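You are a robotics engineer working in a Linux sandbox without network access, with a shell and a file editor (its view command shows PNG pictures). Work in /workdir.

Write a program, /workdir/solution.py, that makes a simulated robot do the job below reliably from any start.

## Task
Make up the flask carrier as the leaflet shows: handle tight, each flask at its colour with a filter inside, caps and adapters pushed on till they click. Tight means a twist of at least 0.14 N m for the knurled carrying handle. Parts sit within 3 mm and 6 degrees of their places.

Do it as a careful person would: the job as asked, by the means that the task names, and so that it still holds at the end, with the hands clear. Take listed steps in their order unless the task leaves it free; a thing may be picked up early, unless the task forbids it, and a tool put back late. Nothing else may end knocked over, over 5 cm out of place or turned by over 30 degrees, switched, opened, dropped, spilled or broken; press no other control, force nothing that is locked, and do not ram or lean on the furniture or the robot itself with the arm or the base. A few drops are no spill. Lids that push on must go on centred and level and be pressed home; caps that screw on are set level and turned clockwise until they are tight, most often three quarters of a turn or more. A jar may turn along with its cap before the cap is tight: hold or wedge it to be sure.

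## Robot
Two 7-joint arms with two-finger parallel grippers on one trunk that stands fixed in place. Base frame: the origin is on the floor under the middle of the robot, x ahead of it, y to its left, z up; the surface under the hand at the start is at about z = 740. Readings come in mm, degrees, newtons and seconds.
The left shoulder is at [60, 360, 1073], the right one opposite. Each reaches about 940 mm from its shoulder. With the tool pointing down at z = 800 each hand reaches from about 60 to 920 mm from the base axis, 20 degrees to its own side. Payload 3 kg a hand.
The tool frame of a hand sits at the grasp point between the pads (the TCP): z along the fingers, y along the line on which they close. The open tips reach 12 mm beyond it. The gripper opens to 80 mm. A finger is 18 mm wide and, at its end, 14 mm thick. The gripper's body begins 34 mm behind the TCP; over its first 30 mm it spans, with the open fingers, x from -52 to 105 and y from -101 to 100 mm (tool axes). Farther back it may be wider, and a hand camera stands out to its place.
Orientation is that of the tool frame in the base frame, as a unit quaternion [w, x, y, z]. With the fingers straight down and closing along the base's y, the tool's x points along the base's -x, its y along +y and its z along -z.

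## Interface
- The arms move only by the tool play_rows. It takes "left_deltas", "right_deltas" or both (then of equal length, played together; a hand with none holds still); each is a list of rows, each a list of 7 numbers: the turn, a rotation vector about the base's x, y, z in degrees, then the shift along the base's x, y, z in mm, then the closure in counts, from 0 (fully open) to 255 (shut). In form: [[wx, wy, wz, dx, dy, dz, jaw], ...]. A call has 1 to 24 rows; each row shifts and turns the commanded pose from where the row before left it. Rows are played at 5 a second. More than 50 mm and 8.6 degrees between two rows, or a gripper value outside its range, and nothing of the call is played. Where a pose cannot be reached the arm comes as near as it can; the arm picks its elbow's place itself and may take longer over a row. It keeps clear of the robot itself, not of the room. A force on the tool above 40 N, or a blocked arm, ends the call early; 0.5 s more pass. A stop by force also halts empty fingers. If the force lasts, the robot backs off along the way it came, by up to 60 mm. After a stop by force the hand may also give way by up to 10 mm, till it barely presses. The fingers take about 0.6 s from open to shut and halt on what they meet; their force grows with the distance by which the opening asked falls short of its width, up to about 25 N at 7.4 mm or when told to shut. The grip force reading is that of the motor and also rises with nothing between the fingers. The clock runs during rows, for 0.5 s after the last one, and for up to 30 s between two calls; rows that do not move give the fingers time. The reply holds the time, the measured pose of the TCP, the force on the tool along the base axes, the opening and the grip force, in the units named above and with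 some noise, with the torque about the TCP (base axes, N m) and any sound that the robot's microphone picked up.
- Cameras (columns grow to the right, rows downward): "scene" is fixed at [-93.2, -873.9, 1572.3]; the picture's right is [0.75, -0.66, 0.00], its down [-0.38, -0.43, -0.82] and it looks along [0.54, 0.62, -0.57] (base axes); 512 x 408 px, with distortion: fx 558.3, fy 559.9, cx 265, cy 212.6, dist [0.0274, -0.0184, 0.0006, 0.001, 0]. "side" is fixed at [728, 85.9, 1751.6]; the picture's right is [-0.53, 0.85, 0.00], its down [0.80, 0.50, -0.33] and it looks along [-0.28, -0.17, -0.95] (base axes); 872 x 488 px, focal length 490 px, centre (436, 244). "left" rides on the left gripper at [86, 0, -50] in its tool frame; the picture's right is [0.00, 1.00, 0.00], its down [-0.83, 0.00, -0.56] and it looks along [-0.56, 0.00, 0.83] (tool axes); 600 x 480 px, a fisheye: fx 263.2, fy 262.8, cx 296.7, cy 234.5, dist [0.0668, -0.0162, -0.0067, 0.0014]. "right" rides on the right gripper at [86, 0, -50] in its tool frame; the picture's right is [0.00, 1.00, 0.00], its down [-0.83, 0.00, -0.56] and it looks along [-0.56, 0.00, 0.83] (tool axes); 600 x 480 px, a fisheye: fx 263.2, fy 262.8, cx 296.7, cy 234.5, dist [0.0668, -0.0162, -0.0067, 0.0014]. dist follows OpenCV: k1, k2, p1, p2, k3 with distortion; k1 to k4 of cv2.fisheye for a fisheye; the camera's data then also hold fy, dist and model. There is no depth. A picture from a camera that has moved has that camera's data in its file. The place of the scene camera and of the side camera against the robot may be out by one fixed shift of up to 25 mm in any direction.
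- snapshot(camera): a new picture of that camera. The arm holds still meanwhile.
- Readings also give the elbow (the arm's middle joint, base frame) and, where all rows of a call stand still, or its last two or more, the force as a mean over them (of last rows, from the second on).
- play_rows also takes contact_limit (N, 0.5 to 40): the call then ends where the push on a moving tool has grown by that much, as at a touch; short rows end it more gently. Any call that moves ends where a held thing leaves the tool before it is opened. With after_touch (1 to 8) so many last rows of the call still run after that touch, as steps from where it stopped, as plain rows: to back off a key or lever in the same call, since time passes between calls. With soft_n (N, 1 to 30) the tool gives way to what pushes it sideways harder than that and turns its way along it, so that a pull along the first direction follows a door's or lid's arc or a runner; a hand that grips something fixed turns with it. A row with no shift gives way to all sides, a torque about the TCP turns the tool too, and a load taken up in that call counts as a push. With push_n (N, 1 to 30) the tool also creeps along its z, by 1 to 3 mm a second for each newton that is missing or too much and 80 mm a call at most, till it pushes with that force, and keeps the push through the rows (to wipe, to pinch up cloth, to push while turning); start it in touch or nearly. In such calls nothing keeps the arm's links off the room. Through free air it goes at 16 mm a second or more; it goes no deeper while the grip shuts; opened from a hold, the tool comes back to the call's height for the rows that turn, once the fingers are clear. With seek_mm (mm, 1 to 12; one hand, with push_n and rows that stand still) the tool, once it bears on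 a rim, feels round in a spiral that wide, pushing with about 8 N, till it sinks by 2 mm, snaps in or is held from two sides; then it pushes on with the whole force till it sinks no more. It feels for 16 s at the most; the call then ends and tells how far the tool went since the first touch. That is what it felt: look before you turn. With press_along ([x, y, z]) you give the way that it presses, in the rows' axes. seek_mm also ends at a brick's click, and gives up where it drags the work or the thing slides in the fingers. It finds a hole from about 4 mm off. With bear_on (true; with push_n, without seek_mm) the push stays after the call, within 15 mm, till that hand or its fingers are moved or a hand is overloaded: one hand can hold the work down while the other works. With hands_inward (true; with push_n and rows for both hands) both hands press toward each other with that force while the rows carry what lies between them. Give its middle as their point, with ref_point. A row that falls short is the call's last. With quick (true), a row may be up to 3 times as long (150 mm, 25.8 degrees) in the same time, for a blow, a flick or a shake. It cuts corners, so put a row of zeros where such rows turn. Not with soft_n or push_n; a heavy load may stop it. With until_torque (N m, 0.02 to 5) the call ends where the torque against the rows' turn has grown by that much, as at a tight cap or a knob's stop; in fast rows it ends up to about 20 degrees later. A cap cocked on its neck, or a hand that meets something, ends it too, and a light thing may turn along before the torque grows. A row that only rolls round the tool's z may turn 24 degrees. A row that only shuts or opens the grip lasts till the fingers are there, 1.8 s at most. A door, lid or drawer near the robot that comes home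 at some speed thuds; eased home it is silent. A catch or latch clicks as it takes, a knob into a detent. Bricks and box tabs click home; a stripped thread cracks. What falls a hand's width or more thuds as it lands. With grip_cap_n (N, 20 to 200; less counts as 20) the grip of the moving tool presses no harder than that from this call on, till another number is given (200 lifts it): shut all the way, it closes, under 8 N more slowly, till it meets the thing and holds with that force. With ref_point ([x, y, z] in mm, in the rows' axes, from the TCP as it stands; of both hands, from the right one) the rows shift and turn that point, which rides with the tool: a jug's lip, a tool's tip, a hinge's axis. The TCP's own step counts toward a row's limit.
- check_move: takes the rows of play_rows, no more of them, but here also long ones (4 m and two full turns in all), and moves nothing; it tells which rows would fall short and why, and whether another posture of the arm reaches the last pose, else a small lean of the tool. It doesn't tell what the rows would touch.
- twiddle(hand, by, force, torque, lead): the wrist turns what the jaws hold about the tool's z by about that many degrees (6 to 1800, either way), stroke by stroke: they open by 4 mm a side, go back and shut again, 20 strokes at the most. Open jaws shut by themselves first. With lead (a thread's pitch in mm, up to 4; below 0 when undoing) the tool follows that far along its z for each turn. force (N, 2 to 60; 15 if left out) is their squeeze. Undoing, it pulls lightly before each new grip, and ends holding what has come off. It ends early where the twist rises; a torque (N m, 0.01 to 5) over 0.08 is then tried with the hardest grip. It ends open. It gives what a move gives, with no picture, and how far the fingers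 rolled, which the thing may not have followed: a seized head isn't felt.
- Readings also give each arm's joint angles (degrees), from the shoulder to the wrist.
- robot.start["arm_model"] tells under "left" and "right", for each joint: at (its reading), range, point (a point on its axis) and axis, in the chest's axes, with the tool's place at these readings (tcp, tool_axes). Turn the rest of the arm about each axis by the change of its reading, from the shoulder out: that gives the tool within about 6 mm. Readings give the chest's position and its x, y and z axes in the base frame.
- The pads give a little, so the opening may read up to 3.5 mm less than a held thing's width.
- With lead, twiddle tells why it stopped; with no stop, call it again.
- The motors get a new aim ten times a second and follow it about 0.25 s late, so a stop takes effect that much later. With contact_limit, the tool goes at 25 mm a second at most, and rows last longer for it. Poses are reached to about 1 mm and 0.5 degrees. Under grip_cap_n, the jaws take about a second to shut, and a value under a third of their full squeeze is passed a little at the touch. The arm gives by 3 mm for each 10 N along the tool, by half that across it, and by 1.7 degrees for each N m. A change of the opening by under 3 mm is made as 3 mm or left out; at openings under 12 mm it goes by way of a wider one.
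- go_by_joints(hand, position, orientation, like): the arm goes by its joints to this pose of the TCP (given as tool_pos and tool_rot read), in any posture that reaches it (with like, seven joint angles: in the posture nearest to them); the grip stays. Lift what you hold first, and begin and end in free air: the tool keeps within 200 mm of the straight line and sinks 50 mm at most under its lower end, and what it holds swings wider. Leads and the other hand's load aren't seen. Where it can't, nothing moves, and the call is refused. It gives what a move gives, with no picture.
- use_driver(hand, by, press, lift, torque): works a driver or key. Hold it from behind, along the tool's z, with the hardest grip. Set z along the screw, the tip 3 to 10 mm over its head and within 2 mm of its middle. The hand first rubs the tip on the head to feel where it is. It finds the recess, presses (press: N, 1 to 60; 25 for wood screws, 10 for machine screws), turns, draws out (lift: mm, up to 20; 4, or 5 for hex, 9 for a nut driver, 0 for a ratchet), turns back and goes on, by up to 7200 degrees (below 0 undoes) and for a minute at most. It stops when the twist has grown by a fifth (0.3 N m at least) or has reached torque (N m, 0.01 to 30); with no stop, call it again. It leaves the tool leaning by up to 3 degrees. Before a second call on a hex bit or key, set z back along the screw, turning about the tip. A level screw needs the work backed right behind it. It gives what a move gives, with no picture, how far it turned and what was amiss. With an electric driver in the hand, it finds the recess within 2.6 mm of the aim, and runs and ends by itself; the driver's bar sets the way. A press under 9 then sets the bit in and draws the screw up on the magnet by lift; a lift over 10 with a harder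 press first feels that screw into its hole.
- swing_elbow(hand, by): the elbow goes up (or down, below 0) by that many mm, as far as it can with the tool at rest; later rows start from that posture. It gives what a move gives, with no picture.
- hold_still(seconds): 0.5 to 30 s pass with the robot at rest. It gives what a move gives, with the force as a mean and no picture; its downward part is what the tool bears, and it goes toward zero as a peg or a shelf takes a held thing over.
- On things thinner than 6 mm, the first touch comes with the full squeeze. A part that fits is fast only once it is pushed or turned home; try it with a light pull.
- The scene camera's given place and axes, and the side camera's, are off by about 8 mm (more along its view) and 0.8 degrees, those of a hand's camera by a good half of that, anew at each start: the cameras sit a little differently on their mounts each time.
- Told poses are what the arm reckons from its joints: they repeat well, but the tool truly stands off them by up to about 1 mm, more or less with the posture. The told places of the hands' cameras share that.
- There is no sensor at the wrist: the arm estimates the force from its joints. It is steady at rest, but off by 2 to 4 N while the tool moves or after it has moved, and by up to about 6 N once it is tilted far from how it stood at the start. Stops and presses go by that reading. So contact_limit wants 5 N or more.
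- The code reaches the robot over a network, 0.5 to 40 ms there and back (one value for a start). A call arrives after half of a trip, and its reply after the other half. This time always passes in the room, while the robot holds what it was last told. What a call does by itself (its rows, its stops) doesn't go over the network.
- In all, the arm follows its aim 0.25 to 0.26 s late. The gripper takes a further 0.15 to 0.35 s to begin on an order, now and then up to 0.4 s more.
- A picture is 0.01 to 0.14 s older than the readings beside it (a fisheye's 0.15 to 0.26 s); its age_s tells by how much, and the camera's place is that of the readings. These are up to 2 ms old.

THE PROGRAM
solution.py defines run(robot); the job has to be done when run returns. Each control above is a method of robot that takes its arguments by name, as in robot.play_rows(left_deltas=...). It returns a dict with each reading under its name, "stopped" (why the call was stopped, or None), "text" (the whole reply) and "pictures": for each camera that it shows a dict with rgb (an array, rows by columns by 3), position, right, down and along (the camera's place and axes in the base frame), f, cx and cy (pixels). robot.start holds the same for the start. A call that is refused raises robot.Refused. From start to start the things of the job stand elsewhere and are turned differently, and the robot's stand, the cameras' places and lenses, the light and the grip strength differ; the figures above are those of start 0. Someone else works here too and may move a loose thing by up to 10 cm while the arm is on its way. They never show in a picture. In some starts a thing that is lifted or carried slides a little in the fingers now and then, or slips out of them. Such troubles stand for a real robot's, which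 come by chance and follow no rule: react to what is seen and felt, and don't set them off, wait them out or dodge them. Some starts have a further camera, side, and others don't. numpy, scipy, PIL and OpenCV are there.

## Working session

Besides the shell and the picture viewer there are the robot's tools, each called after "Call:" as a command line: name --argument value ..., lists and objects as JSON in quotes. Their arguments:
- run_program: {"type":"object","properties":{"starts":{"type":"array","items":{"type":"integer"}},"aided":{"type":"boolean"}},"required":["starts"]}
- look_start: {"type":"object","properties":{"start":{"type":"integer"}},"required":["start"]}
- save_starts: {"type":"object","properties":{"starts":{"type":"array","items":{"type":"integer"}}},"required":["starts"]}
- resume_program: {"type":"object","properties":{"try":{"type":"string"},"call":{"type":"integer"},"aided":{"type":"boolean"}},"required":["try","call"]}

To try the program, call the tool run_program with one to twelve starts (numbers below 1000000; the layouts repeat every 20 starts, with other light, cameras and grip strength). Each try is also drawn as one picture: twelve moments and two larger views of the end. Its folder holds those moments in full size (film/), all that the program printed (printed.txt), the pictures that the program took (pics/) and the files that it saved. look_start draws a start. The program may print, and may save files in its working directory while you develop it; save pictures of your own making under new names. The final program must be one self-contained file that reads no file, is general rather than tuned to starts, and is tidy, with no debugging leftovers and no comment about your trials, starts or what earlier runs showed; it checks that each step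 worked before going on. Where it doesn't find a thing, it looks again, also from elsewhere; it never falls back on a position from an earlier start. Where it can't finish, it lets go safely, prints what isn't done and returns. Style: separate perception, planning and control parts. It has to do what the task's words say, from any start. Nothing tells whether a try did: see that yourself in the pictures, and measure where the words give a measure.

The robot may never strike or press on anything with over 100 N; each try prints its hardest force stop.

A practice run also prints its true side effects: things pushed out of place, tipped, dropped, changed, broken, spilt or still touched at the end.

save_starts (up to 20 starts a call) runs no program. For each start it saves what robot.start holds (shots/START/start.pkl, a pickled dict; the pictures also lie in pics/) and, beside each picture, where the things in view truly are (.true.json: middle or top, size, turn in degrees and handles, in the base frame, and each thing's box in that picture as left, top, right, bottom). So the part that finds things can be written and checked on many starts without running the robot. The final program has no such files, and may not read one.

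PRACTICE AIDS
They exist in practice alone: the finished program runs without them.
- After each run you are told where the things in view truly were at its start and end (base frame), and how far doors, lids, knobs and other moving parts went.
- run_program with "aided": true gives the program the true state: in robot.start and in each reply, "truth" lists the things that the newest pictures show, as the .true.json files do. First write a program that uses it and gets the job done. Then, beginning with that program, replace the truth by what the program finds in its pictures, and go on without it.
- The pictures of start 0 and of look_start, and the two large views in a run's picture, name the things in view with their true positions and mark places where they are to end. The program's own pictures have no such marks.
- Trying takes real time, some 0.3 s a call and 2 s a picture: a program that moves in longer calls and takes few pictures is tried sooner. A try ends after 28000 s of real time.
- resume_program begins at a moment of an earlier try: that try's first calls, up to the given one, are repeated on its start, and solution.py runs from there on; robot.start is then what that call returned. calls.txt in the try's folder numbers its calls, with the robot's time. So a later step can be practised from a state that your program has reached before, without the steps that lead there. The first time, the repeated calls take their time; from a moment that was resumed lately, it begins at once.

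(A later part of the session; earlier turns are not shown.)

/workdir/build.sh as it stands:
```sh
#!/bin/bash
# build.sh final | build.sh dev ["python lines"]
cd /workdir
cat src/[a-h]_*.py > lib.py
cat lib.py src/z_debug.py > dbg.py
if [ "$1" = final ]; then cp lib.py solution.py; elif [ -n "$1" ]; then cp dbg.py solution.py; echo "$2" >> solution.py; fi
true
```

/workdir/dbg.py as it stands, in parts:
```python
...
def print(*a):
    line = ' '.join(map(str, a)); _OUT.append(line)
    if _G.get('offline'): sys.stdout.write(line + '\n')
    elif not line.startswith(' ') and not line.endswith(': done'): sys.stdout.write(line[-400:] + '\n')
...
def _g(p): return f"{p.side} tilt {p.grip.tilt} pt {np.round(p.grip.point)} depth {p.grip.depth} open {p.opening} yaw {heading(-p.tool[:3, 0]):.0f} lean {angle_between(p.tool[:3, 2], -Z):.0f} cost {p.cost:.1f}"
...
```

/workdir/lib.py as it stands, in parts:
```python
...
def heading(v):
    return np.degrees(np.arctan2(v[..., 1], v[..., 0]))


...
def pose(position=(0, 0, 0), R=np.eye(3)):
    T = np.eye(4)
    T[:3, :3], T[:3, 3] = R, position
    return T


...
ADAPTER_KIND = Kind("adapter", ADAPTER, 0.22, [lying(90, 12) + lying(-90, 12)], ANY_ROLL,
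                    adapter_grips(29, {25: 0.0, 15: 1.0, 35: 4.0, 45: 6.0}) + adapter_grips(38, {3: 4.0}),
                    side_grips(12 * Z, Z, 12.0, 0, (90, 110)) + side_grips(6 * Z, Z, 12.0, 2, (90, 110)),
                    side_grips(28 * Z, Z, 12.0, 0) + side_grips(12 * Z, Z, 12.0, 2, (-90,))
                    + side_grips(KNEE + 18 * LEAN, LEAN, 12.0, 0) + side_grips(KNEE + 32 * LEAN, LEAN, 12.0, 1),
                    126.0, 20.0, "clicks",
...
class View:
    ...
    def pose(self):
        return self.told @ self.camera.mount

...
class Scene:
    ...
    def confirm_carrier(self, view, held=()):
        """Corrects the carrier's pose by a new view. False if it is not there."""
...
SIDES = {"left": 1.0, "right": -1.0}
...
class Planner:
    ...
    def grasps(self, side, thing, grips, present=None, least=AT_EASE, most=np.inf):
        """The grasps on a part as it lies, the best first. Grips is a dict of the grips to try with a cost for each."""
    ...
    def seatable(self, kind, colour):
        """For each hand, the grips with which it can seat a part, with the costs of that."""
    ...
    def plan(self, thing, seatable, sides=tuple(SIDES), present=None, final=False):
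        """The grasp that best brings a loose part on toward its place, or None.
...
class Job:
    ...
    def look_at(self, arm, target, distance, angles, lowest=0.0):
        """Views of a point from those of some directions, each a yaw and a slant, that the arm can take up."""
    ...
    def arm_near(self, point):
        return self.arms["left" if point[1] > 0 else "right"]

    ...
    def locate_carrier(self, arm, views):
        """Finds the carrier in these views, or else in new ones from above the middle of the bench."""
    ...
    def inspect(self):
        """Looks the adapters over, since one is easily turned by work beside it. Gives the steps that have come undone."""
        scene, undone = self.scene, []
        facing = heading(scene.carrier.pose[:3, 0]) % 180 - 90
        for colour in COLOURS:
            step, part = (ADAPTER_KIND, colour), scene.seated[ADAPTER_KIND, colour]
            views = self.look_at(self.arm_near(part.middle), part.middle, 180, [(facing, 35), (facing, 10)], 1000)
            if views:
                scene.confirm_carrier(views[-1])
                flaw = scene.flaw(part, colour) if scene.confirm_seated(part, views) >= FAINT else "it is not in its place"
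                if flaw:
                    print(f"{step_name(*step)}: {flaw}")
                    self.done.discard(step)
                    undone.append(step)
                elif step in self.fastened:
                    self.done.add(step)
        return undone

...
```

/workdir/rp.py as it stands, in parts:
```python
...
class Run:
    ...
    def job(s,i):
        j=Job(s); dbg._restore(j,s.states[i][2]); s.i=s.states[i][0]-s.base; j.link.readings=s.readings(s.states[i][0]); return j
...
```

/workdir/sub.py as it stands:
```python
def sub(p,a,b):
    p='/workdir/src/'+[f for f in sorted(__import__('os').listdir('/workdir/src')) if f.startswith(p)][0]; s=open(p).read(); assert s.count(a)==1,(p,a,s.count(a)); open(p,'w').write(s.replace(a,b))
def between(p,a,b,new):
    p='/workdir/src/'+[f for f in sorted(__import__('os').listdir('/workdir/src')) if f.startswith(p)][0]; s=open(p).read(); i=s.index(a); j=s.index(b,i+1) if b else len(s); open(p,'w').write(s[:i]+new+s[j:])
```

Call:
resume_program --try "028_start104" --call 784 --aided true

```text
start 104: the program ran to its end; ended at 1293 s after 115 calls; force stops 0; side effects: none; picture: runs/029_start104/film.png
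truly, at the start (base frame, mm): flask carrier middle [546.0, 7.0, 758.0], turned 7.0 degrees; red-taped flask middle [664.0, 328.0, 799.0], turned -91.0 degrees; white filter insert middle [440.0, -165.0, 753.0], turned -93.0 degrees; blue-taped flask middle [598.0, 329.0, 799.0], turned -91.0 degrees; white filter insert middle [436.0, -237.0, 753.0], turned -93.0 degrees; yellow-taped flask middle [662.0, 244.0, 799.0], turned -91.0 degrees; white filter insert middle [493.0, -124.0, 752.0], turned 31.0 degrees; green-taped flask middle [596.0, 245.0, 799.0], turned -91.0 degrees; white filter insert middle [491.0, -288.0, 751.0], turned 26.0 degrees; knurled carrying handle middle [655.0, -213.0, 824.0], turned -93.0 degrees; brown rubber cap middle [460.0, 331.0, 769.0], turned -91.0 degrees; angled steel adapter middle [576.0, -167.0, 790.0], turned -93.0 degrees; brown rubber cap middle [458.0, 247.0, 769.0], turned -91.0 degrees; angled steel adapter middle [571.0, -251.0, 790.0], turned -93.0 degrees; brown rubber cap middle [528.0, 330.0, 769.0], turned -91.0 degrees; angled steel adapter middle [638.0, -170.0, 790.0], turned -93.0 degrees
truly, at the end (base frame, mm): flask carrier middle [546.0, 7.0, 758.0], turned 7.0 degrees; red-taped flask middle [438.0, -7.0, 801.0], turned -127.0 degrees; white filter insert middle [653.0, 20.0, 854.0], turned -126.0 degrees; blue-taped flask middle [499.0, 0.0, 801.0], turned -129.0 degrees; white filter insert middle [438.0, -7.0, 854.0], turned -69.0 degrees; yellow-taped flask middle [594.0, 12.0, 801.0], turned 127.0 degrees; white filter insert middle [499.0, 1.0, 854.0], turned -20.0 degrees; green-taped flask middle [653.0, 20.0, 801.0], turned 141.0 degrees; white filter insert middle [594.0, 12.0, 854.0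], turned 95.0 degrees; knurled carrying handle middle [546.0, 7.0, 834.0], turned -68.0 degrees; brown rubber cap middle [653.0, 20.0, 863.0], turned -113.0 degrees; angled steel adapter middle [496.0, 18.0, 911.0], turned 7.0 degrees; brown rubber cap middle [438.0, -7.0, 863.0], turned -112.0 degrees; angled steel adapter middle [435.0, 11.0, 911.0], turned 8.0 degrees; brown rubber cap middle [594.0, 12.0, 863.0], turned 111.0 degrees; angled steel adapter middle [591.0, 30.0, 911.0], turned 8.0 degrees
adapter at red: it is turned by -9 degrees
The carrier is made up.
```

```bash
cd /workdir && grep -A14 start56 m1.txt; cat runs/029*/debug.txt | cut -c1-220
```

```text
== 019_start56 seed -1: OK t 270 cpu 353
 adapter at yellow
  t77 SLOW plan 27
  t89 took [ 609. -224.  753.] right 110 [0. 0. 6.] cost 28
  t107 took [ 562.   -7. 1018.] left 15 [ 0.  0. 43.] cost 5
 adapter at green
  t132 SLOW plan 110
  t142 SLOW plan 98
  t144 SLOW plan 62
  t159 slid [  0. 232.   0.] to [714. -10. 748.]
  t188 took [714. -10. 748.] left 90 [ 0. 23. 70.] cost 34
  t201 set down [715.  10. 748.]
  t216 took [715.  10. 748.] left 90 [ 0.  0. 12.] cost 29
  t237 took [ 532.    4. 1030.] right 15 [ 0.  0. 43.] cost 6
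   #784 t1173 survey cpu 0 {'left': [0.5, 0.6, -4.5], 'right': [-0.9, 1.2, -4.0]} fixtures [[542.0, -207.0, 753.0], [561.0, 287.0, 743.0], [835.0, 5.0, 869.0]]
       carrier  at [545.5   7.1 758. ] tilt 0.0 | err [-0.5  0.1 -0. ] true tilt 0
   #784 t1173 == state 0: adapter at green
   #789 t1181 held q 0.70 moved [-0.  -0.2 -0.1] at [650.7  38.8 975.3] tilt 0.2
   #789 t1181 carrier True q 0.80 yaw 7.3 at [545.7   6.9 758. ] tilt 0.0 | err [-0.3 -0.1 -0. ] true tilt 0
   #789 t1181 support cap q 0.43 at [652.6  20.4 862.6] tilt 0.1 | err [-0.4  0.4 -0.4] true tilt 0
   #791 t1184 held q 0.76 moved [-0.  -0.2 -0.1] at [650.3  38.4 942.5] tilt 0.3
   #791 t1184 carrier True q 0.78 yaw 7.3 at [545.7   7.2 758. ] tilt 0.0 | err [-0.3  0.2 -0. ] true tilt 0
   #791 t1184 support cap q 0.44 at [652.7  20.4 862.6] tilt 0.1 | err [-0.3  0.4 -0.4] true tilt 0
   #812 t1207 [play_rows] stopped=None heard=snap
   #816 t1212 lower 0.4 True 934.6:2 932.7:2 930.5:3 928.4:3 926.4:3 924.5:3 922.7:6 921.8:8 917.5:6 916.8:7 916.1:10 916.0:10 915.6:12 915.1:14 914.8:15 914.3:17 910.3:12* 910.3:14 910.2:15 910.2:17 910.2:12 F [ 1.2  1.
   #820 t1216 seated adapter 3.1 q 0.68 dz 0.5 yaw -3.0 true 0.7 at [651.7  38.  910.6] tilt 0.2
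   #826 t1222 seated adapter 2.2 q 0.49 dz 0.5 yaw -3.0 true 0.7 at [651.7  38.2 910.5] tilt 0.1
   #834 t1232 carrier True q 0.63 yaw 7.2 at [545.7   7.2 758. ] tilt 0.0 | err [-0.3  0.2 -0. ] true tilt 0
   #834 t1232 seated adapter 2.2 q 0.48 dz 0.5 yaw -8.8 true -7.2 at [439.1  11.5 910.5] tilt 0.2 | err [ 1.1  0.5 -0.5] true tilt 1
adapter at red: it is turned by -9 degrees
   #840 t1236 carrier True q 0.60 yaw 7.1 at [545.6   5.9 758. ] tilt 0.0 | err [-0.4 -1.1 -0. ] true tilt 0
   #840 t1236 seated adapter 2.1 q 0.46 dz 0.2 yaw 0.3 true -0.1 at [496.7  18.  910.2] tilt 0.1 | err [ 0.7 -0.  -0.8] true tilt 0
   #846 t1240 carrier True q 0.69 yaw 7.1 at [545.7   6.5 758. ] tilt 0.0 | err [-0.3 -0.5 -0. ] true tilt 0
   #846 t1240 seated adapter 2.6 q 0.57 dz 0.4 yaw 0.5 true 0.9 at [591.7  30.  910.4] tilt 0.1 | err [ 0.7  0.  -0.6] true tilt 0
   #852 t1244 carrier True q 0.62 yaw 7.0 at [545.5   6.9 758. ] tilt 0.0 | err [-0.5 -0.1 -0. ] true tilt 0
   #852 t1244 seated adapter 2.4 q 0.52 dz 0.8 yaw -2.6 true 1.0 at [652.1  38.2 910.8] tilt 0.2
   #852 t1244 == state 1: adapter at red
   #857 t1252 seated adapter 3.2 q 0.71 dz 0.7 yaw -7.9 true -7.0 at [438.   11.4 910.7] tilt 0.1 | err [-0.   0.4 -0.3] true tilt 1
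   #867 t1263 took w 12.0 F 26.1 right tilt 25 pt [ 0.  0. 44.] depth 0.0 open 30.0 yaw 89 lean 25 cost 3.0
   #871 t1268    NEW POS angled steel adapter [435.  11. 911.] yaw 8.0 tilt 1
   #871 t1268 seated adapter 2.5 q 0.56 dz 0.2 yaw 0.9 true 1.0 at [435.2  10.8 910.3] tilt 0.2 | err [ 0.2 -0.2 -0.7] true tilt 1
   #879 t1277 carrier True q 0.70 yaw 7.2 at [545.7   5.3 758. ] tilt 0.0 | err [-0.3 -1.7 -0. ] true tilt 0
   #879 t1277 seated adapter 2.1 q 0.46 dz 0.1 yaw 0.7 true 0.8 at [436.   10.2 910. ] tilt 0.5 | err [ 1.  -0.8 -1. ] true tilt 1
   #885 t1281 carrier True q 0.63 yaw 7.1 at [545.4   6.4 758. ] tilt 0.0 | err [-0.6 -0.6 -0. ] true tilt 0
   #885 t1281 seated adapter 2.1 q 0.45 dz 0.7 yaw -0.1 true -0.1 at [496.4  18.5 910.8] tilt 0.1 | err [ 0.4  0.5 -0.2] true tilt 0
   #891 t1285 carrier True q 0.62 yaw 7.0 at [545.5   6.2 758. ] tilt 0.0 | err [-0.5 -0.8 -0. ] true tilt 0
   #891 t1285 seated adapter 2.5 q 0.55 dz 0.5 yaw 0.7 true 1.0 at [591.6  30.  910.5] tilt 0.2 | err [ 0.6  0.  -0.5] true tilt 0
   #897 t1288 carrier True q 0.64 yaw 7.1 at [546.1   6.6 758. ] tilt 0.0 | err [ 0.1 -0.4 -0. ] true tilt 0
   #897 t1288 seated adapter 2.5 q 0.56 dz 0.7 yaw -1.5 true 0.9 at [652.6  38.6 910.6] tilt 0.4
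The carrier is made up.
   #899 t1293 end cpu 10
```

```bash
cd /workdir && cat > e2.py <<'E'
from sub import *
sub('g_','''            views = self.look_at(self.arm_near(part.middle), part.middle, 180, [(facing, 35), (facing, 10)], 1000)
            if views:
                scene.confirm_carrier(views[-1])
''','''            arm = self.arm_near(part.middle)
            if views := self.look_at(arm, part.middle, 180, [(facing, 35), (facing, 10)], 1000):
                if not scene.confirm_carrier(views[-1]):
                    self.locate_carrier(arm, views)
''')
E
python3 e2.py && ./build.sh dev "pass" && grep -A60 "state .*adapter at green" runs/024_start76/debug.txt | grep -v "held\|carrier\|support" | cut -c1-200 | head -40; cat > t54.py <<'E'
from rp import *
import time,cProfile,pstats
R=Run('024_start76'); i=[i for i,s in enumerate(R.states) if s[1]=='adapter at green'][0]; j=R.job(i); p=j.planner; sc=j.scene
th=sc.loose[0]; print(th.middle,heading(th.pose[:3,2]), sc.tray.pose[:3,3], sc.leaflet.pose[:3,3])
for side in SIDES:
    for g in itertools.islice(p.grasps(side,th,dict.fromkeys(th.kind.grips,0.0)),4): print(dbg._g(g))
s=p.seatable(ADAPTER_KIND,'green')
pr=cProfile.Profile(); pr.enable(); g=p.plan(th,s); pr.disable(); print(dbg._g(g))
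pstats.Stats(pr).sort_stats('cumtime').print_stats(14)
E
OMP_NUM_THREADS=1 python3 t54.py | cut -c1-160
```

```text
   #773 t1125 == state 18: adapter at green
   #773 t1125 choose 2.5s right tilt 0 pt [ 0.  1. 46.] depth 0.0 open 1.0 yaw 90 lean 0 cost 37.2
   #782 t1141 confirm True q 0.37 at [ 711.5 -239.7  750. ] tilt 91.0 | err [ 0.5 -0.7 -2. ] true tilt 90
   #786 t1149 [play_rows] stopped=stopped in row 3 (right hand): the force on the tool changed by as much as was asked; the commanded pose now lies on the row's line, as far along as t heard=None
   #791 t1157 slid [ 8. 44. -0.] of [ 8. 48.  0.]
   #791 t1157 == state 19: adapter at green
   #795 t1163    NEW POS angled steel adapter [ 712. -231.  756.] yaw 90.0 tilt 106
   #801 t1171 discover adapter 1/1 18s
   #801 t1171 choose 21.5s right tilt 0 pt [ 0.  1. 46.] depth 0.0 open 1.0 yaw 10 lean 0 cost 36.4
   #807 t1198 confirm True q 0.31 at [ 712.5 -232.7  750.2] tilt 88.2 | err [ 0.5 -1.7 -5.8] true tilt 106
   #810 t1203 confirm True q 0.34 at [ 712.  -233.3  750.1] tilt 87.6 | err [-0.  -2.3 -5.9] true tilt 106
   #814 t1213 [play_rows] stopped=stopped in row 3 (right hand): the force on the tool changed by as much as was asked; the commanded pose now lies on the row's line, as far along as t heard=None
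   #816 t1217 [play_rows] stopped=stopped in row 6 (right hand): the force on the tool passed its limit at 40 N (the readings are from after the stop); the commanded pose is now the me heard=None
   #818 t1220 slid [32. 33. -0.] of [ 40. 112.   0.]
   #818 t1220 == state 20: adapter at green
   #821 t1223    NEW POS angled steel adapter [ 743. -182.  749.] yaw 65.0 tilt 92
   #827 t1232 discover adapter 1/1 7s
   #827 t1232 choose 9.4s right tilt 0 pt [ 0.  1. 46.] depth 0.0 open 1.0 yaw 30 lean 0 cost 36.4
   #833 t1246 confirm True q 0.37 at [ 743.4 -181.   748.2] tilt 90.0 | err [ 0.4  1.  -0.8] true tilt 92
   #837 t1252 confirm True q 0.37 at [ 743.2 -182.4  748. ] tilt 89.9 | err [ 0.2 -0.4 -1. ] true tilt 92
   #843 t1261 took w 12.2 F 23.8 right tilt 90 pt [ 0.  0. 28.] depth 7.5 open 30.0 yaw -35 lean 0 cost 31.0
   #845 t1263    in hand: true [-17.6  16.4   3.9] tilt 92 believed [-16.   17.5   5.5] w 12.2
   #845 t1263 show None
   #845 t1263 hand_over False 0.0s
   #851 t1276 set_down True 0.5s at [706.3 -77.9 748. ] tilt 90.0
   #851 t1276 == state 21: adapter at green
   #851 t1276 choose 0.5s right tilt 90 pt [ 0.  0. 12.] depth 7.5 open 30.0 yaw 90 lean 0 cost 17.6
   #855 t1281    NEW POS angled steel adapter [706. -77. 749.] yaw -173.0 tilt 92
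   #858 t1284 confirm True q 0.39 at [706.2 -77.  748.1] tilt 90.1 | err [ 0.2  0.  -0.9] true tilt 92
   #866 t1296 took w 11.5 F 23.6 right tilt 90 pt [ 0.  0. 12.] depth 7.5 open 30.0 yaw 87 lean 0 cost 16.9
   #868 t1298    in hand: true [-31.9  17.7   4.2] tilt 91 believed [-32.   17.5   5.5] w 11.5
   #874 t1308    in hand: true [-31.4  17.8   4. ] tilt 41 believed [-32.1  17.5   5. ] w 11.5
   #875 t1308    in hand: true [-31.4  17.8   4. ] tilt 41 believed [-32.1  17.5   5. ] w 11.5
   #877 t1310    in hand: true [-31.4  17.5   4.2] tilt 41 believed [-32.1  17.4   5.4] w 11.5
   #878 t1310    in hand: true [-31.4  17.5   4.2] tilt 41 believed [-32.1  17.4   5.4] w 11.5
   #878 t1310 show left tilt 25 pt [ 0.  0. 44.] depth 0.0 open 26.0 yaw -146 lean 50 cost 6.2
   #884 t1318 took w 12.0 F 24.5 left tilt 25 pt [ 0.  0. 44.] depth 0.0 open 26.0 yaw -146 lean 50 cost 6.2
   #887 t1321    in hand: true [-17.    0.5   8.2] tilt 41 believed [-16.1  -0.    7.2] w 12.0
   #888 t1321    in hand: true [-17.    0.5   8.2] tilt 41 believed [-16.1  -0.    7.2] w 12.0
   #889 t1323 hand_over True 1.2s
[ 711.2 -238.8  752.3] 22.869030002771183 [ 599.6 -304.3  740. ] [826.8 -62.3 741.5]
right tilt 15 pt [ 0.  1. 46.] depth 0.0 open 1.0 yaw 90 lean 15 cost 38.9
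         2578235 function calls (2576692 primitive calls) in 12.011 seconds

   Ordered by: cumulative time
   List reduced from 273 to 14 due to restriction <14>

   ncalls  tottime  percall  cumtime  percall filename:lineno(function)
       37    0.032    0.001    9.349    0.253 /workdir/dbg.py:1272(grasps)
       37    0.136    0.004    7.950    0.215 /workdir/dbg.py:1248(_ranked)
      853    0.001    0.000    7.486    0.009 {built-in method builtins.any}
       38    0.001    0.000    7.485    0.197 /workdir/dbg.py:1516(<genexpr>)
       25    0.010    0.000    7.484    0.299 {built-in method builtins.next}
     7645    0.026    0.000    5.945    0.001 /workdir/dbg.py:1279(judge)
     9461    2.060    0.000    5.812    0.001 /workdir/dbg.py:1169(gap)
   109219    4.658    0.000    4.658    0.000 {method 'reduce' of 'numpy.ufunc' objects}
15899/14463    0.008    0.000    3.005    0.000 {built-in method builtins.min}
      381    0.034    0.000    2.598    0.007 /workdir/dbg.py:1236(room)
    15642    0.010    0.000    2.158    0.000 {method 'max' of 'numpy.ndarray' objects}
      699    0.715    0.001    2.084    0.003 /workdir/dbg.py:1113(solve)
```

Call:
run_program --starts '[116,111,135,122,124,113]' --aided false

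```text
start 116: the program ran to its end; ended at 1733 s after 1071 calls; force stops 2, the hardest at 40 N; side effects: none; picture: runs/030_start116/film.png
truly, at the start (base frame, mm): flask carrier middle [581.0, -36.0, 758.0], turned 90.0 degrees; red-taped flask middle [702.0, 242.0, 799.0], turned -90.0 degrees; white filter insert middle [495.0, -269.0, 753.0], turned -90.0 degrees; blue-taped flask middle [636.0, 242.0, 799.0], turned -90.0 degrees; white filter insert middle [495.0, -341.0, 753.0], turned -90.0 degrees; yellow-taped flask middle [702.0, 158.0, 799.0], turned -90.0 degrees; white filter insert middle [564.0, -313.0, 753.0], turned -64.0 degrees; green-taped flask middle [636.0, 158.0, 799.0], turned -90.0 degrees; white filter insert middle [631.0, -392.0, 750.0], turned 92.0 degrees; knurled carrying handle middle [712.0, -305.0, 824.0], turned -90.0 degrees; brown rubber cap middle [498.0, 242.0, 769.0], turned -90.0 degrees; angled steel adapter middle [608.0, -222.0, 753.0], turned 105.0 degrees; brown rubber cap middle [479.0, 134.0, 769.0], turned 161.0 degrees; angled steel adapter middle [630.0, -347.0, 790.0], turned -90.0 degrees; brown rubber cap middle [566.0, 242.0, 769.0], turned -90.0 degrees; angled steel adapter middle [711.0, -239.0, 752.0], turned 46.0 degrees
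truly, at the end (base frame, mm): flask carrier middle [581.0, -36.0, 758.0], turned 90.0 degrees; red-taped flask middle [582.0, -145.0, 801.0], turned -118.0 degrees; white filter insert middle [581.0, -84.0, 854.0], turned -44.0 degrees; blue-taped flask middle [581.0, -84.0, 801.0], turned -165.0 degrees; white filter insert middle [582.0, -144.0, 854.0], turned -44.0 degrees; yellow-taped flask middle [581.0, 13.0, 801.0], turned -135.0 degrees; white filter insert middle [581.0, 13.0, 854.0], turned -118.0 degrees; green-taped flask middle [580.0, 72.0, 801.0], turned -135.0 degrees; knurled carrying handle middle [581.0, -36.0, 834.0], turned -90.0 degrees; brown rubber cap middle [582.0, -145.0, 863.0], turned -118.0 degrees; angled steel adapter middle [562.0, 71.0, 911.0], turned 90.0 degrees; brown rubber cap middle [581.0, -84.0, 863.0], turned -168.0 degrees; angled steel adapter middle [563.0, -144.0, 910.0], turned 90.0 degrees; brown rubber cap middle [581.0, 13.0, 863.0], turned -150.0 degrees; angled steel adapter middle [563.0, 13.0, 911.0], turned 88.0 degrees; brown rubber cap middle [580.0, 72.0, 863.0], turned -105.0 degrees
handle: the part slipped out of the hand
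adapter at yellow: the hand touched 17 mm early
adapter at red: it is turned by -4 degrees
The carrier is made up.

start 111: the program ran to its end; ended at 1481 s after 994 calls; force stops 1, the hardest at 40 N; side effects: none; picture: runs/030_start111/film.png
truly, at the start (base frame, mm): flask carrier middle [548.0, -69.0, 758.0], turned 143.0 degrees; red-taped flask middle [740.0, 194.0, 793.0], turned 127.0 degrees; white filter insert middle [442.0, -331.0, 753.0], turned -90.0 degrees; blue-taped flask middle [586.0, 192.0, 799.0], turned -90.0 degrees; white filter insert middle [441.0, -403.0, 753.0], turned -90.0 degrees; yellow-taped flask middle [652.0, 108.0, 799.0], turned -90.0 degrees; white filter insert middle [502.0, -332.0, 753.0], turned -90.0 degrees; green-taped flask middle [586.0, 108.0, 799.0], turned -90.0 degrees; white filter insert middle [513.0, -421.0, 753.0], turned -104.0 degrees; knurled carrying handle middle [659.0, -369.0, 824.0], turned -90.0 degrees; brown rubber cap middle [448.0, 192.0, 769.0], turned -90.0 degrees; angled steel adapter middle [637.0, -242.0, 749.0], turned 136.0 degrees; brown rubber cap middle [417.0, 97.0, 769.0], turned -167.0 degrees; angled steel adapter middle [577.0, -410.0, 790.0], turned -90.0 degrees; brown rubber cap middle [516.0, 192.0, 769.0], turned -90.0 degrees; angled steel adapter middle [682.0, -284.0, 749.0], turned 70.0 degrees
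truly, at the end (base frame, mm): flask carrier middle [548.0, -69.0, 758.0], turned 143.0 degrees; red-taped flask middle [634.0, -135.0, 801.0], turned 76.0 degrees; blue-taped flask middle [587.0, -98.0, 801.0], turned -31.0 degrees; white filter insert middle [462.0, -4.0, 854.0], turned -83.0 degrees; yellow-taped flask middle [510.0, -40.0, 801.0], turned -97.0 degrees; green-taped flask middle [463.0, -4.0, 801.0], turned -98.0 degrees; white filter insert middle [587.0, -99.0, 854.0], turned 10.0 degrees; knurled carrying handle middle [548.0, -69.0, 834.0], turned -68.0 degrees; brown rubber cap middle [587.0, -98.0, 863.0], turned -52.0 degrees; angled steel adapter middle [452.0, -19.0, 911.0], turned 145.0 degrees; brown rubber cap middle [510.0, -41.0, 863.0], turned -173.0 degrees; angled steel adapter middle [623.0, -149.0, 911.0], turned 143.0 degrees; brown rubber cap middle [634.0, -135.0, 863.0], turned -112.0 degrees; angled steel adapter middle [499.0, -55.0, 911.0], turned 143.0 degrees; brown rubber cap middle [463.0, -4.0, 863.0], turned -68.0 degrees; angled steel adapter middle [577.0, -113.0, 911.0], turned 146.0 degrees
adapter at blue: the part slipped out of the hand
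The carrier is made up.

start 135: the program ran to its end; ended at 1549 s after 1049 calls; force stops 0; side effects: none; picture: runs/030_start135/film.png
truly, at the start (base frame, mm): flask carrier middle [662.0, -62.0, 758.0], turned 171.0 degrees; red-taped flask middle [766.0, 201.0, 799.0], turned -88.0 degrees; white filter insert middle [527.0, -324.0, 753.0], turned -87.0 degrees; blue-taped flask middle [700.0, 200.0, 799.0], turned -88.0 degrees; white filter insert middle [531.0, -395.0, 753.0], turned -87.0 degrees; yellow-taped flask middle [769.0, 117.0, 799.0], turned -88.0 degrees; white filter insert middle [666.0, -437.0, 751.0], turned -101.0 degrees; green-taped flask middle [703.0, 116.0, 799.0], turned -88.0 degrees; white filter insert middle [591.0, -392.0, 753.0], turned -87.0 degrees; knurled carrying handle middle [746.0, -348.0, 824.0], turned -87.0 degrees; brown rubber cap middle [562.0, 196.0, 769.0], turned -88.0 degrees; angled steel adapter middle [662.0, -310.0, 790.0], turned -87.0 degrees; brown rubber cap middle [553.0, 94.0, 769.0], turned -112.0 degrees; angled steel adapter middle [667.0, -394.0, 790.0], turned -87.0 degrees; brown rubber cap middle [630.0, 198.0, 769.0], turned -88.0 degrees; angled steel adapter middle [738.0, -227.0, 749.0], turned 68.0 degrees
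truly, at the end (base frame, mm): flask carrier middle [662.0, -62.0, 758.0], turned 171.0 degrees; red-taped flask middle [770.0, -78.0, 801.0], turned -117.0 degrees; white filter insert middle [710.0, -69.0, 854.0], turned 54.0 degrees; blue-taped flask middle [710.0, -69.0, 801.0], turned -9.0 degrees; white filter insert middle [616.0, -55.0, 854.0], turned -66.0 degrees; yellow-taped flask middle [616.0, -55.0, 801.0], turned -88.0 degrees; white filter insert middle [555.0, -46.0, 854.0], turned -4.0 degrees; green-taped flask middle [556.0, -46.0, 801.0], turned -113.0 degrees; white filter insert middle [770.0, -79.0, 854.0], turned -63.0 degrees; knurled carrying handle middle [662.0, -62.0, 834.0], turned -53.0 degrees; brown rubber cap middle [555.0, -46.0, 863.0], turned -114.0 degrees; angled steel adapter middle [767.0, -96.0, 911.0], turned 172.0 degrees; brown rubber cap middle [710.0, -69.0, 863.0], turned -34.0 degrees; angled steel adapter middle [707.0, -86.0, 911.0], turned 170.0 degrees; brown rubber cap middle [616.0, -55.0, 863.0], turned -99.0 degrees; angled steel adapter middle [553.0, -63.0, 911.0], turned 174.0 degrees
filter at red: it stuck 5 mm above its seat
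adapter at yellow: it is turned by -6 degrees
The carrier is made up.

start 122: the program ran to its end; ended at 1476 s after 995 calls; force stops 0; side effects: none; picture: runs/030_start122/film.png
truly, at the start (base frame, mm): flask carrier middle [633.0, -36.0, 758.0], turned 28.0 degrees; red-taped flask middle [755.0, 207.0, 799.0], turned -100.0 degrees; white filter insert middle [545.0, -269.0, 753.0], turned -90.0 degrees; blue-taped flask middle [690.0, 219.0, 799.0], turned -100.0 degrees; white filter insert middle [545.0, -340.0, 753.0], turned -90.0 degrees; yellow-taped flask middle [740.0, 125.0, 799.0], turned -100.0 degrees; white filter insert middle [623.0, -239.0, 753.0], turned 100.0 degrees; green-taped flask middle [675.0, 137.0, 799.0], turned -100.0 degrees; white filter insert middle [622.0, -302.0, 753.0], turned -112.0 degrees; knurled carrying handle middle [762.0, -305.0, 824.0], turned -90.0 degrees; brown rubber cap middle [554.0, 244.0, 769.0], turned -100.0 degrees; angled steel adapter middle [722.0, -223.0, 751.0], turned 95.0 degrees; brown rubber cap middle [517.0, 114.0, 767.0], turned 134.0 degrees; angled steel adapter middle [680.0, -347.0, 790.0], turned -90.0 degrees; brown rubber cap middle [625.0, 283.0, 767.0], turned -97.0 degrees; angled steel adapter middle [807.0, -239.0, 749.0], turned -160.0 degrees
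truly, at the end (base frame, mm): flask carrier middle [633.0, -36.0, 758.0], turned 28.0 degrees; red-taped flask middle [537.0, -87.0, 801.0], turned -104.0 degrees; white filter insert middle [591.0, -58.0, 854.0], turned -107.0 degrees; blue-taped flask middle [591.0, -58.0, 801.0], turned -102.0 degrees; white filter insert middle [537.0, -86.0, 854.0], turned -66.0 degrees; yellow-taped flask middle [675.0, -14.0, 801.0], turned 169.0 degrees; white filter insert middle [728.0, 14.0, 854.0], turned 173.0 degrees; green-taped flask middle [728.0, 14.0, 801.0], turned -103.0 degrees; white filter insert middle [675.0, -14.0, 854.0], turned 69.0 degrees; knurled carrying handle middle [633.0, -36.0, 834.0], turned -62.0 degrees; brown rubber cap middle [591.0, -58.0, 863.0], turned -100.0 degrees; angled steel adapter middle [720.0, 29.0, 911.0], turned 30.0 degrees; brown rubber cap middle [537.0, -87.0, 863.0], turned 115.0 degrees; angled steel adapter middle [529.0, -71.0, 911.0], turned 28.0 degrees; brown rubber cap middle [728.0, 14.0, 863.0], turned -115.0 degrees; angled steel adapter middle [583.0, -42.0, 911.0], turned 26.0 degrees
adapter at blue: the hand touched 5 mm early
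The carrier is made up.

start 124: the program ran to its end; ended at 1258 s after 872 calls; force stops 0; side effects: none; picture: runs/030_start124/film.png
truly, at the start (base frame, mm): flask carrier middle [546.0, 7.0, 758.0], turned 7.0 degrees; red-taped flask middle [664.0, 328.0, 799.0], turned -91.0 degrees; white filter insert middle [440.0, -165.0, 753.0], turned -93.0 degrees; blue-taped flask middle [598.0, 329.0, 799.0], turned -91.0 degrees; white filter insert middle [436.0, -237.0, 753.0], turned -93.0 degrees; yellow-taped flask middle [662.0, 244.0, 799.0], turned -91.0 degrees; white filter insert middle [493.0, -124.0, 752.0], turned 31.0 degrees; green-taped flask middle [596.0, 245.0, 799.0], turned -91.0 degrees; white filter insert middle [491.0, -288.0, 751.0], turned 26.0 degrees; knurled carrying handle middle [655.0, -213.0, 824.0], turned -93.0 degrees; brown rubber cap middle [460.0, 331.0, 769.0], turned -91.0 degrees; angled steel adapter middle [576.0, -167.0, 790.0], turned -93.0 degrees; brown rubber cap middle [458.0, 247.0, 769.0], turned -91.0 degrees; angled steel adapter middle [571.0, -251.0, 790.0], turned -93.0 degrees; brown rubber cap middle [528.0, 330.0, 769.0], turned -91.0 degrees; angled steel adapter middle [638.0, -170.0, 790.0], turned -93.0 degrees
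truly, at the end (base frame, mm): flask carrier middle [546.0, 6.0, 758.0], turned 7.0 degrees; red-taped flask middle [439.0, -7.0, 801.0], turned -129.0 degrees; white filter insert middle [439.0, -7.0, 854.0], turned -70.0 degrees; blue-taped flask middle [499.0, 0.0, 801.0], turned -130.0 degrees; white filter insert middle [594.0, 12.0, 854.0], turned 139.0 degrees; yellow-taped flask middle [594.0, 12.0, 801.0], turned 126.0 degrees; white filter insert middle [500.0, 0.0, 854.0], turned -23.0 degrees; green-taped flask middle [653.0, 19.0, 801.0], turned -113.0 degrees; white filter insert middle [653.0, 19.0, 854.0], turned -10.0 degrees; knurled carrying handle middle [546.0, 6.0, 834.0], turned -69.0 degrees; brown rubber cap middle [653.0, 19.0, 863.0], turned -113.0 degrees; angled steel adapter middle [437.0, 11.0, 911.0], turned 8.0 degrees; brown rubber cap middle [439.0, -7.0, 863.0], turned -113.0 degrees; angled steel adapter middle [497.0, 18.0, 911.0], turned 7.0 degrees; brown rubber cap middle [594.0, 12.0, 863.0], turned 110.0 degrees; angled steel adapter middle [591.0, 30.0, 911.0], turned 9.0 degrees
filter at red: the fingers shut to 0 mm
The carrier is made up.

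start 113: the program ran to its end; ended at 1334 s after 871 calls; force stops 0; side effects: none; picture: runs/030_start113/film.png
truly, at the start (base frame, mm): flask carrier middle [596.0, -89.0, 758.0], turned 0.0 degrees; red-taped flask middle [798.0, 280.0, 793.0], turned 139.0 degrees; white filter insert middle [495.0, -269.0, 753.0], turned -90.0 degrees; blue-taped flask middle [650.0, 233.0, 799.0], turned -89.0 degrees; white filter insert middle [495.0, -341.0, 753.0], turned -90.0 degrees; yellow-taped flask middle [717.0, 150.0, 799.0], turned -89.0 degrees; white filter insert middle [587.0, -218.0, 750.0], turned -41.0 degrees; green-taped flask middle [651.0, 149.0, 799.0], turned -89.0 degrees; white filter insert middle [555.0, -340.0, 753.0], turned -90.0 degrees; knurled carrying handle middle [712.0, -305.0, 824.0], turned -90.0 degrees; brown rubber cap middle [512.0, 232.0, 769.0], turned -89.0 degrees; angled steel adapter middle [630.0, -263.0, 790.0], turned -90.0 degrees; brown rubber cap middle [499.0, 159.0, 769.0], turned 86.0 degrees; angled steel adapter middle [630.0, -347.0, 790.0], turned -90.0 degrees; brown rubber cap middle [580.0, 232.0, 769.0], turned -89.0 degrees; angled steel adapter middle [732.0, -238.0, 749.0], turned 37.0 degrees
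truly, at the end (base frame, mm): flask carrier middle [595.0, -89.0, 758.0], turned 0.0 degrees; red-taped flask middle [488.0, -90.0, 801.0], turned 130.0 degrees; white filter insert middle [548.0, -89.0, 854.0], turned -75.0 degrees; blue-taped flask middle [548.0, -89.0, 801.0], turned -119.0 degrees; white filter insert middle [487.0, -90.0, 854.0], turned -60.0 degrees; yellow-taped flask middle [643.0, -89.0, 801.0], turned 167.0 degrees; white filter insert middle [704.0, -88.0, 854.0], turned -101.0 degrees; green-taped flask middle [704.0, -87.0, 801.0], turned 15.0 degrees; white filter insert middle [643.0, -89.0, 854.0], turned 60.0 degrees; knurled carrying handle middle [595.0, -89.0, 834.0], turned -59.0 degrees; brown rubber cap middle [548.0, -89.0, 863.0], turned -119.0 degrees; angled steel adapter middle [548.0, -71.0, 911.0], turned 1.0 degrees; brown rubber cap middle [488.0, -90.0, 863.0], turned 72.0 degrees; angled steel adapter middle [488.0, -72.0, 911.0], turned 0.0 degrees; brown rubber cap middle [704.0, -87.0, 863.0], turned -120.0 degrees; angled steel adapter middle [704.0, -70.0, 911.0], turned -1.0 degrees
red flask at red: the part slipped out of the hand
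The carrier is made up.
```

```bash
cd /workdir; ls; cat build.sh; wc -l src/*.py; python3 -m pyflakes --version 2>&1 | head -1
```

```text
build.sh
cases.pkl
dbg.py
dev_common.py
dv.py
e1.py
e2.py
explore1.py
fds.pkl
fk.py
hds.pkl
hres.pkl
lib.py
m0.txt
m1.txt
mk
mk_cases.py
mock.py
o.png
o0.txt
o1.txt
pics
rp.py
runs
shots
show.sh
solution.py
src
src_bak_1030
src_bak_1120
src_bak_1210
src_bak_1320
src_bak_1500
src_bak_1540
src_bak_1625
sres.pkl
st.py
start0
sub.py
t1.py
t10.py
t11.py
t12.py
t13.py
t14.py
t15.py
t16.py
t17.py
t18.py
t19.py
t2.py
t20.py
t21.py
t22.py
t23.py
t24.py
t25.py
t26.py
t27.py
t28.py
t29.py
t3.py
t30.py
t31.py
t32.py
t33.py
t34.py
t35.py
t36.py
t37.py
t38.py
t39.py
t4.py
t40.py
t41.py
t42.py
t43.py
t44.py
t45.py
t46.py
t47.py
t48.py
t49.py
t5.py
t50.py
t51.py
t52.py
t53.py
t54.py
t5b.py
t6.py
t7.py
t8.py
t9.py
u1.py
v
x1.txt
xlib.py
#!/bin/bash
# build.sh final | build.sh dev ["python lines"]
cd /workdir
cat src/[a-h]_*.py > lib.py
cat lib.py src/z_debug.py > dbg.py
if [ "$1" = final ]; then cp lib.py solution.py; elif [ -n "$1" ]; then cp dbg.py solution.py; echo "$2" >> solution.py; fi
true
   106 src/a_geometry.py
   361 src/b_models.py
   366 src/c_perception.py
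   255 src/d_scene.py
   498 src/e_planning.py
   254 src/f_control.py
   494 src/g_job.py
   162 src/z_debug.py
  2496 total
python3.13: No module named pyflakes
```

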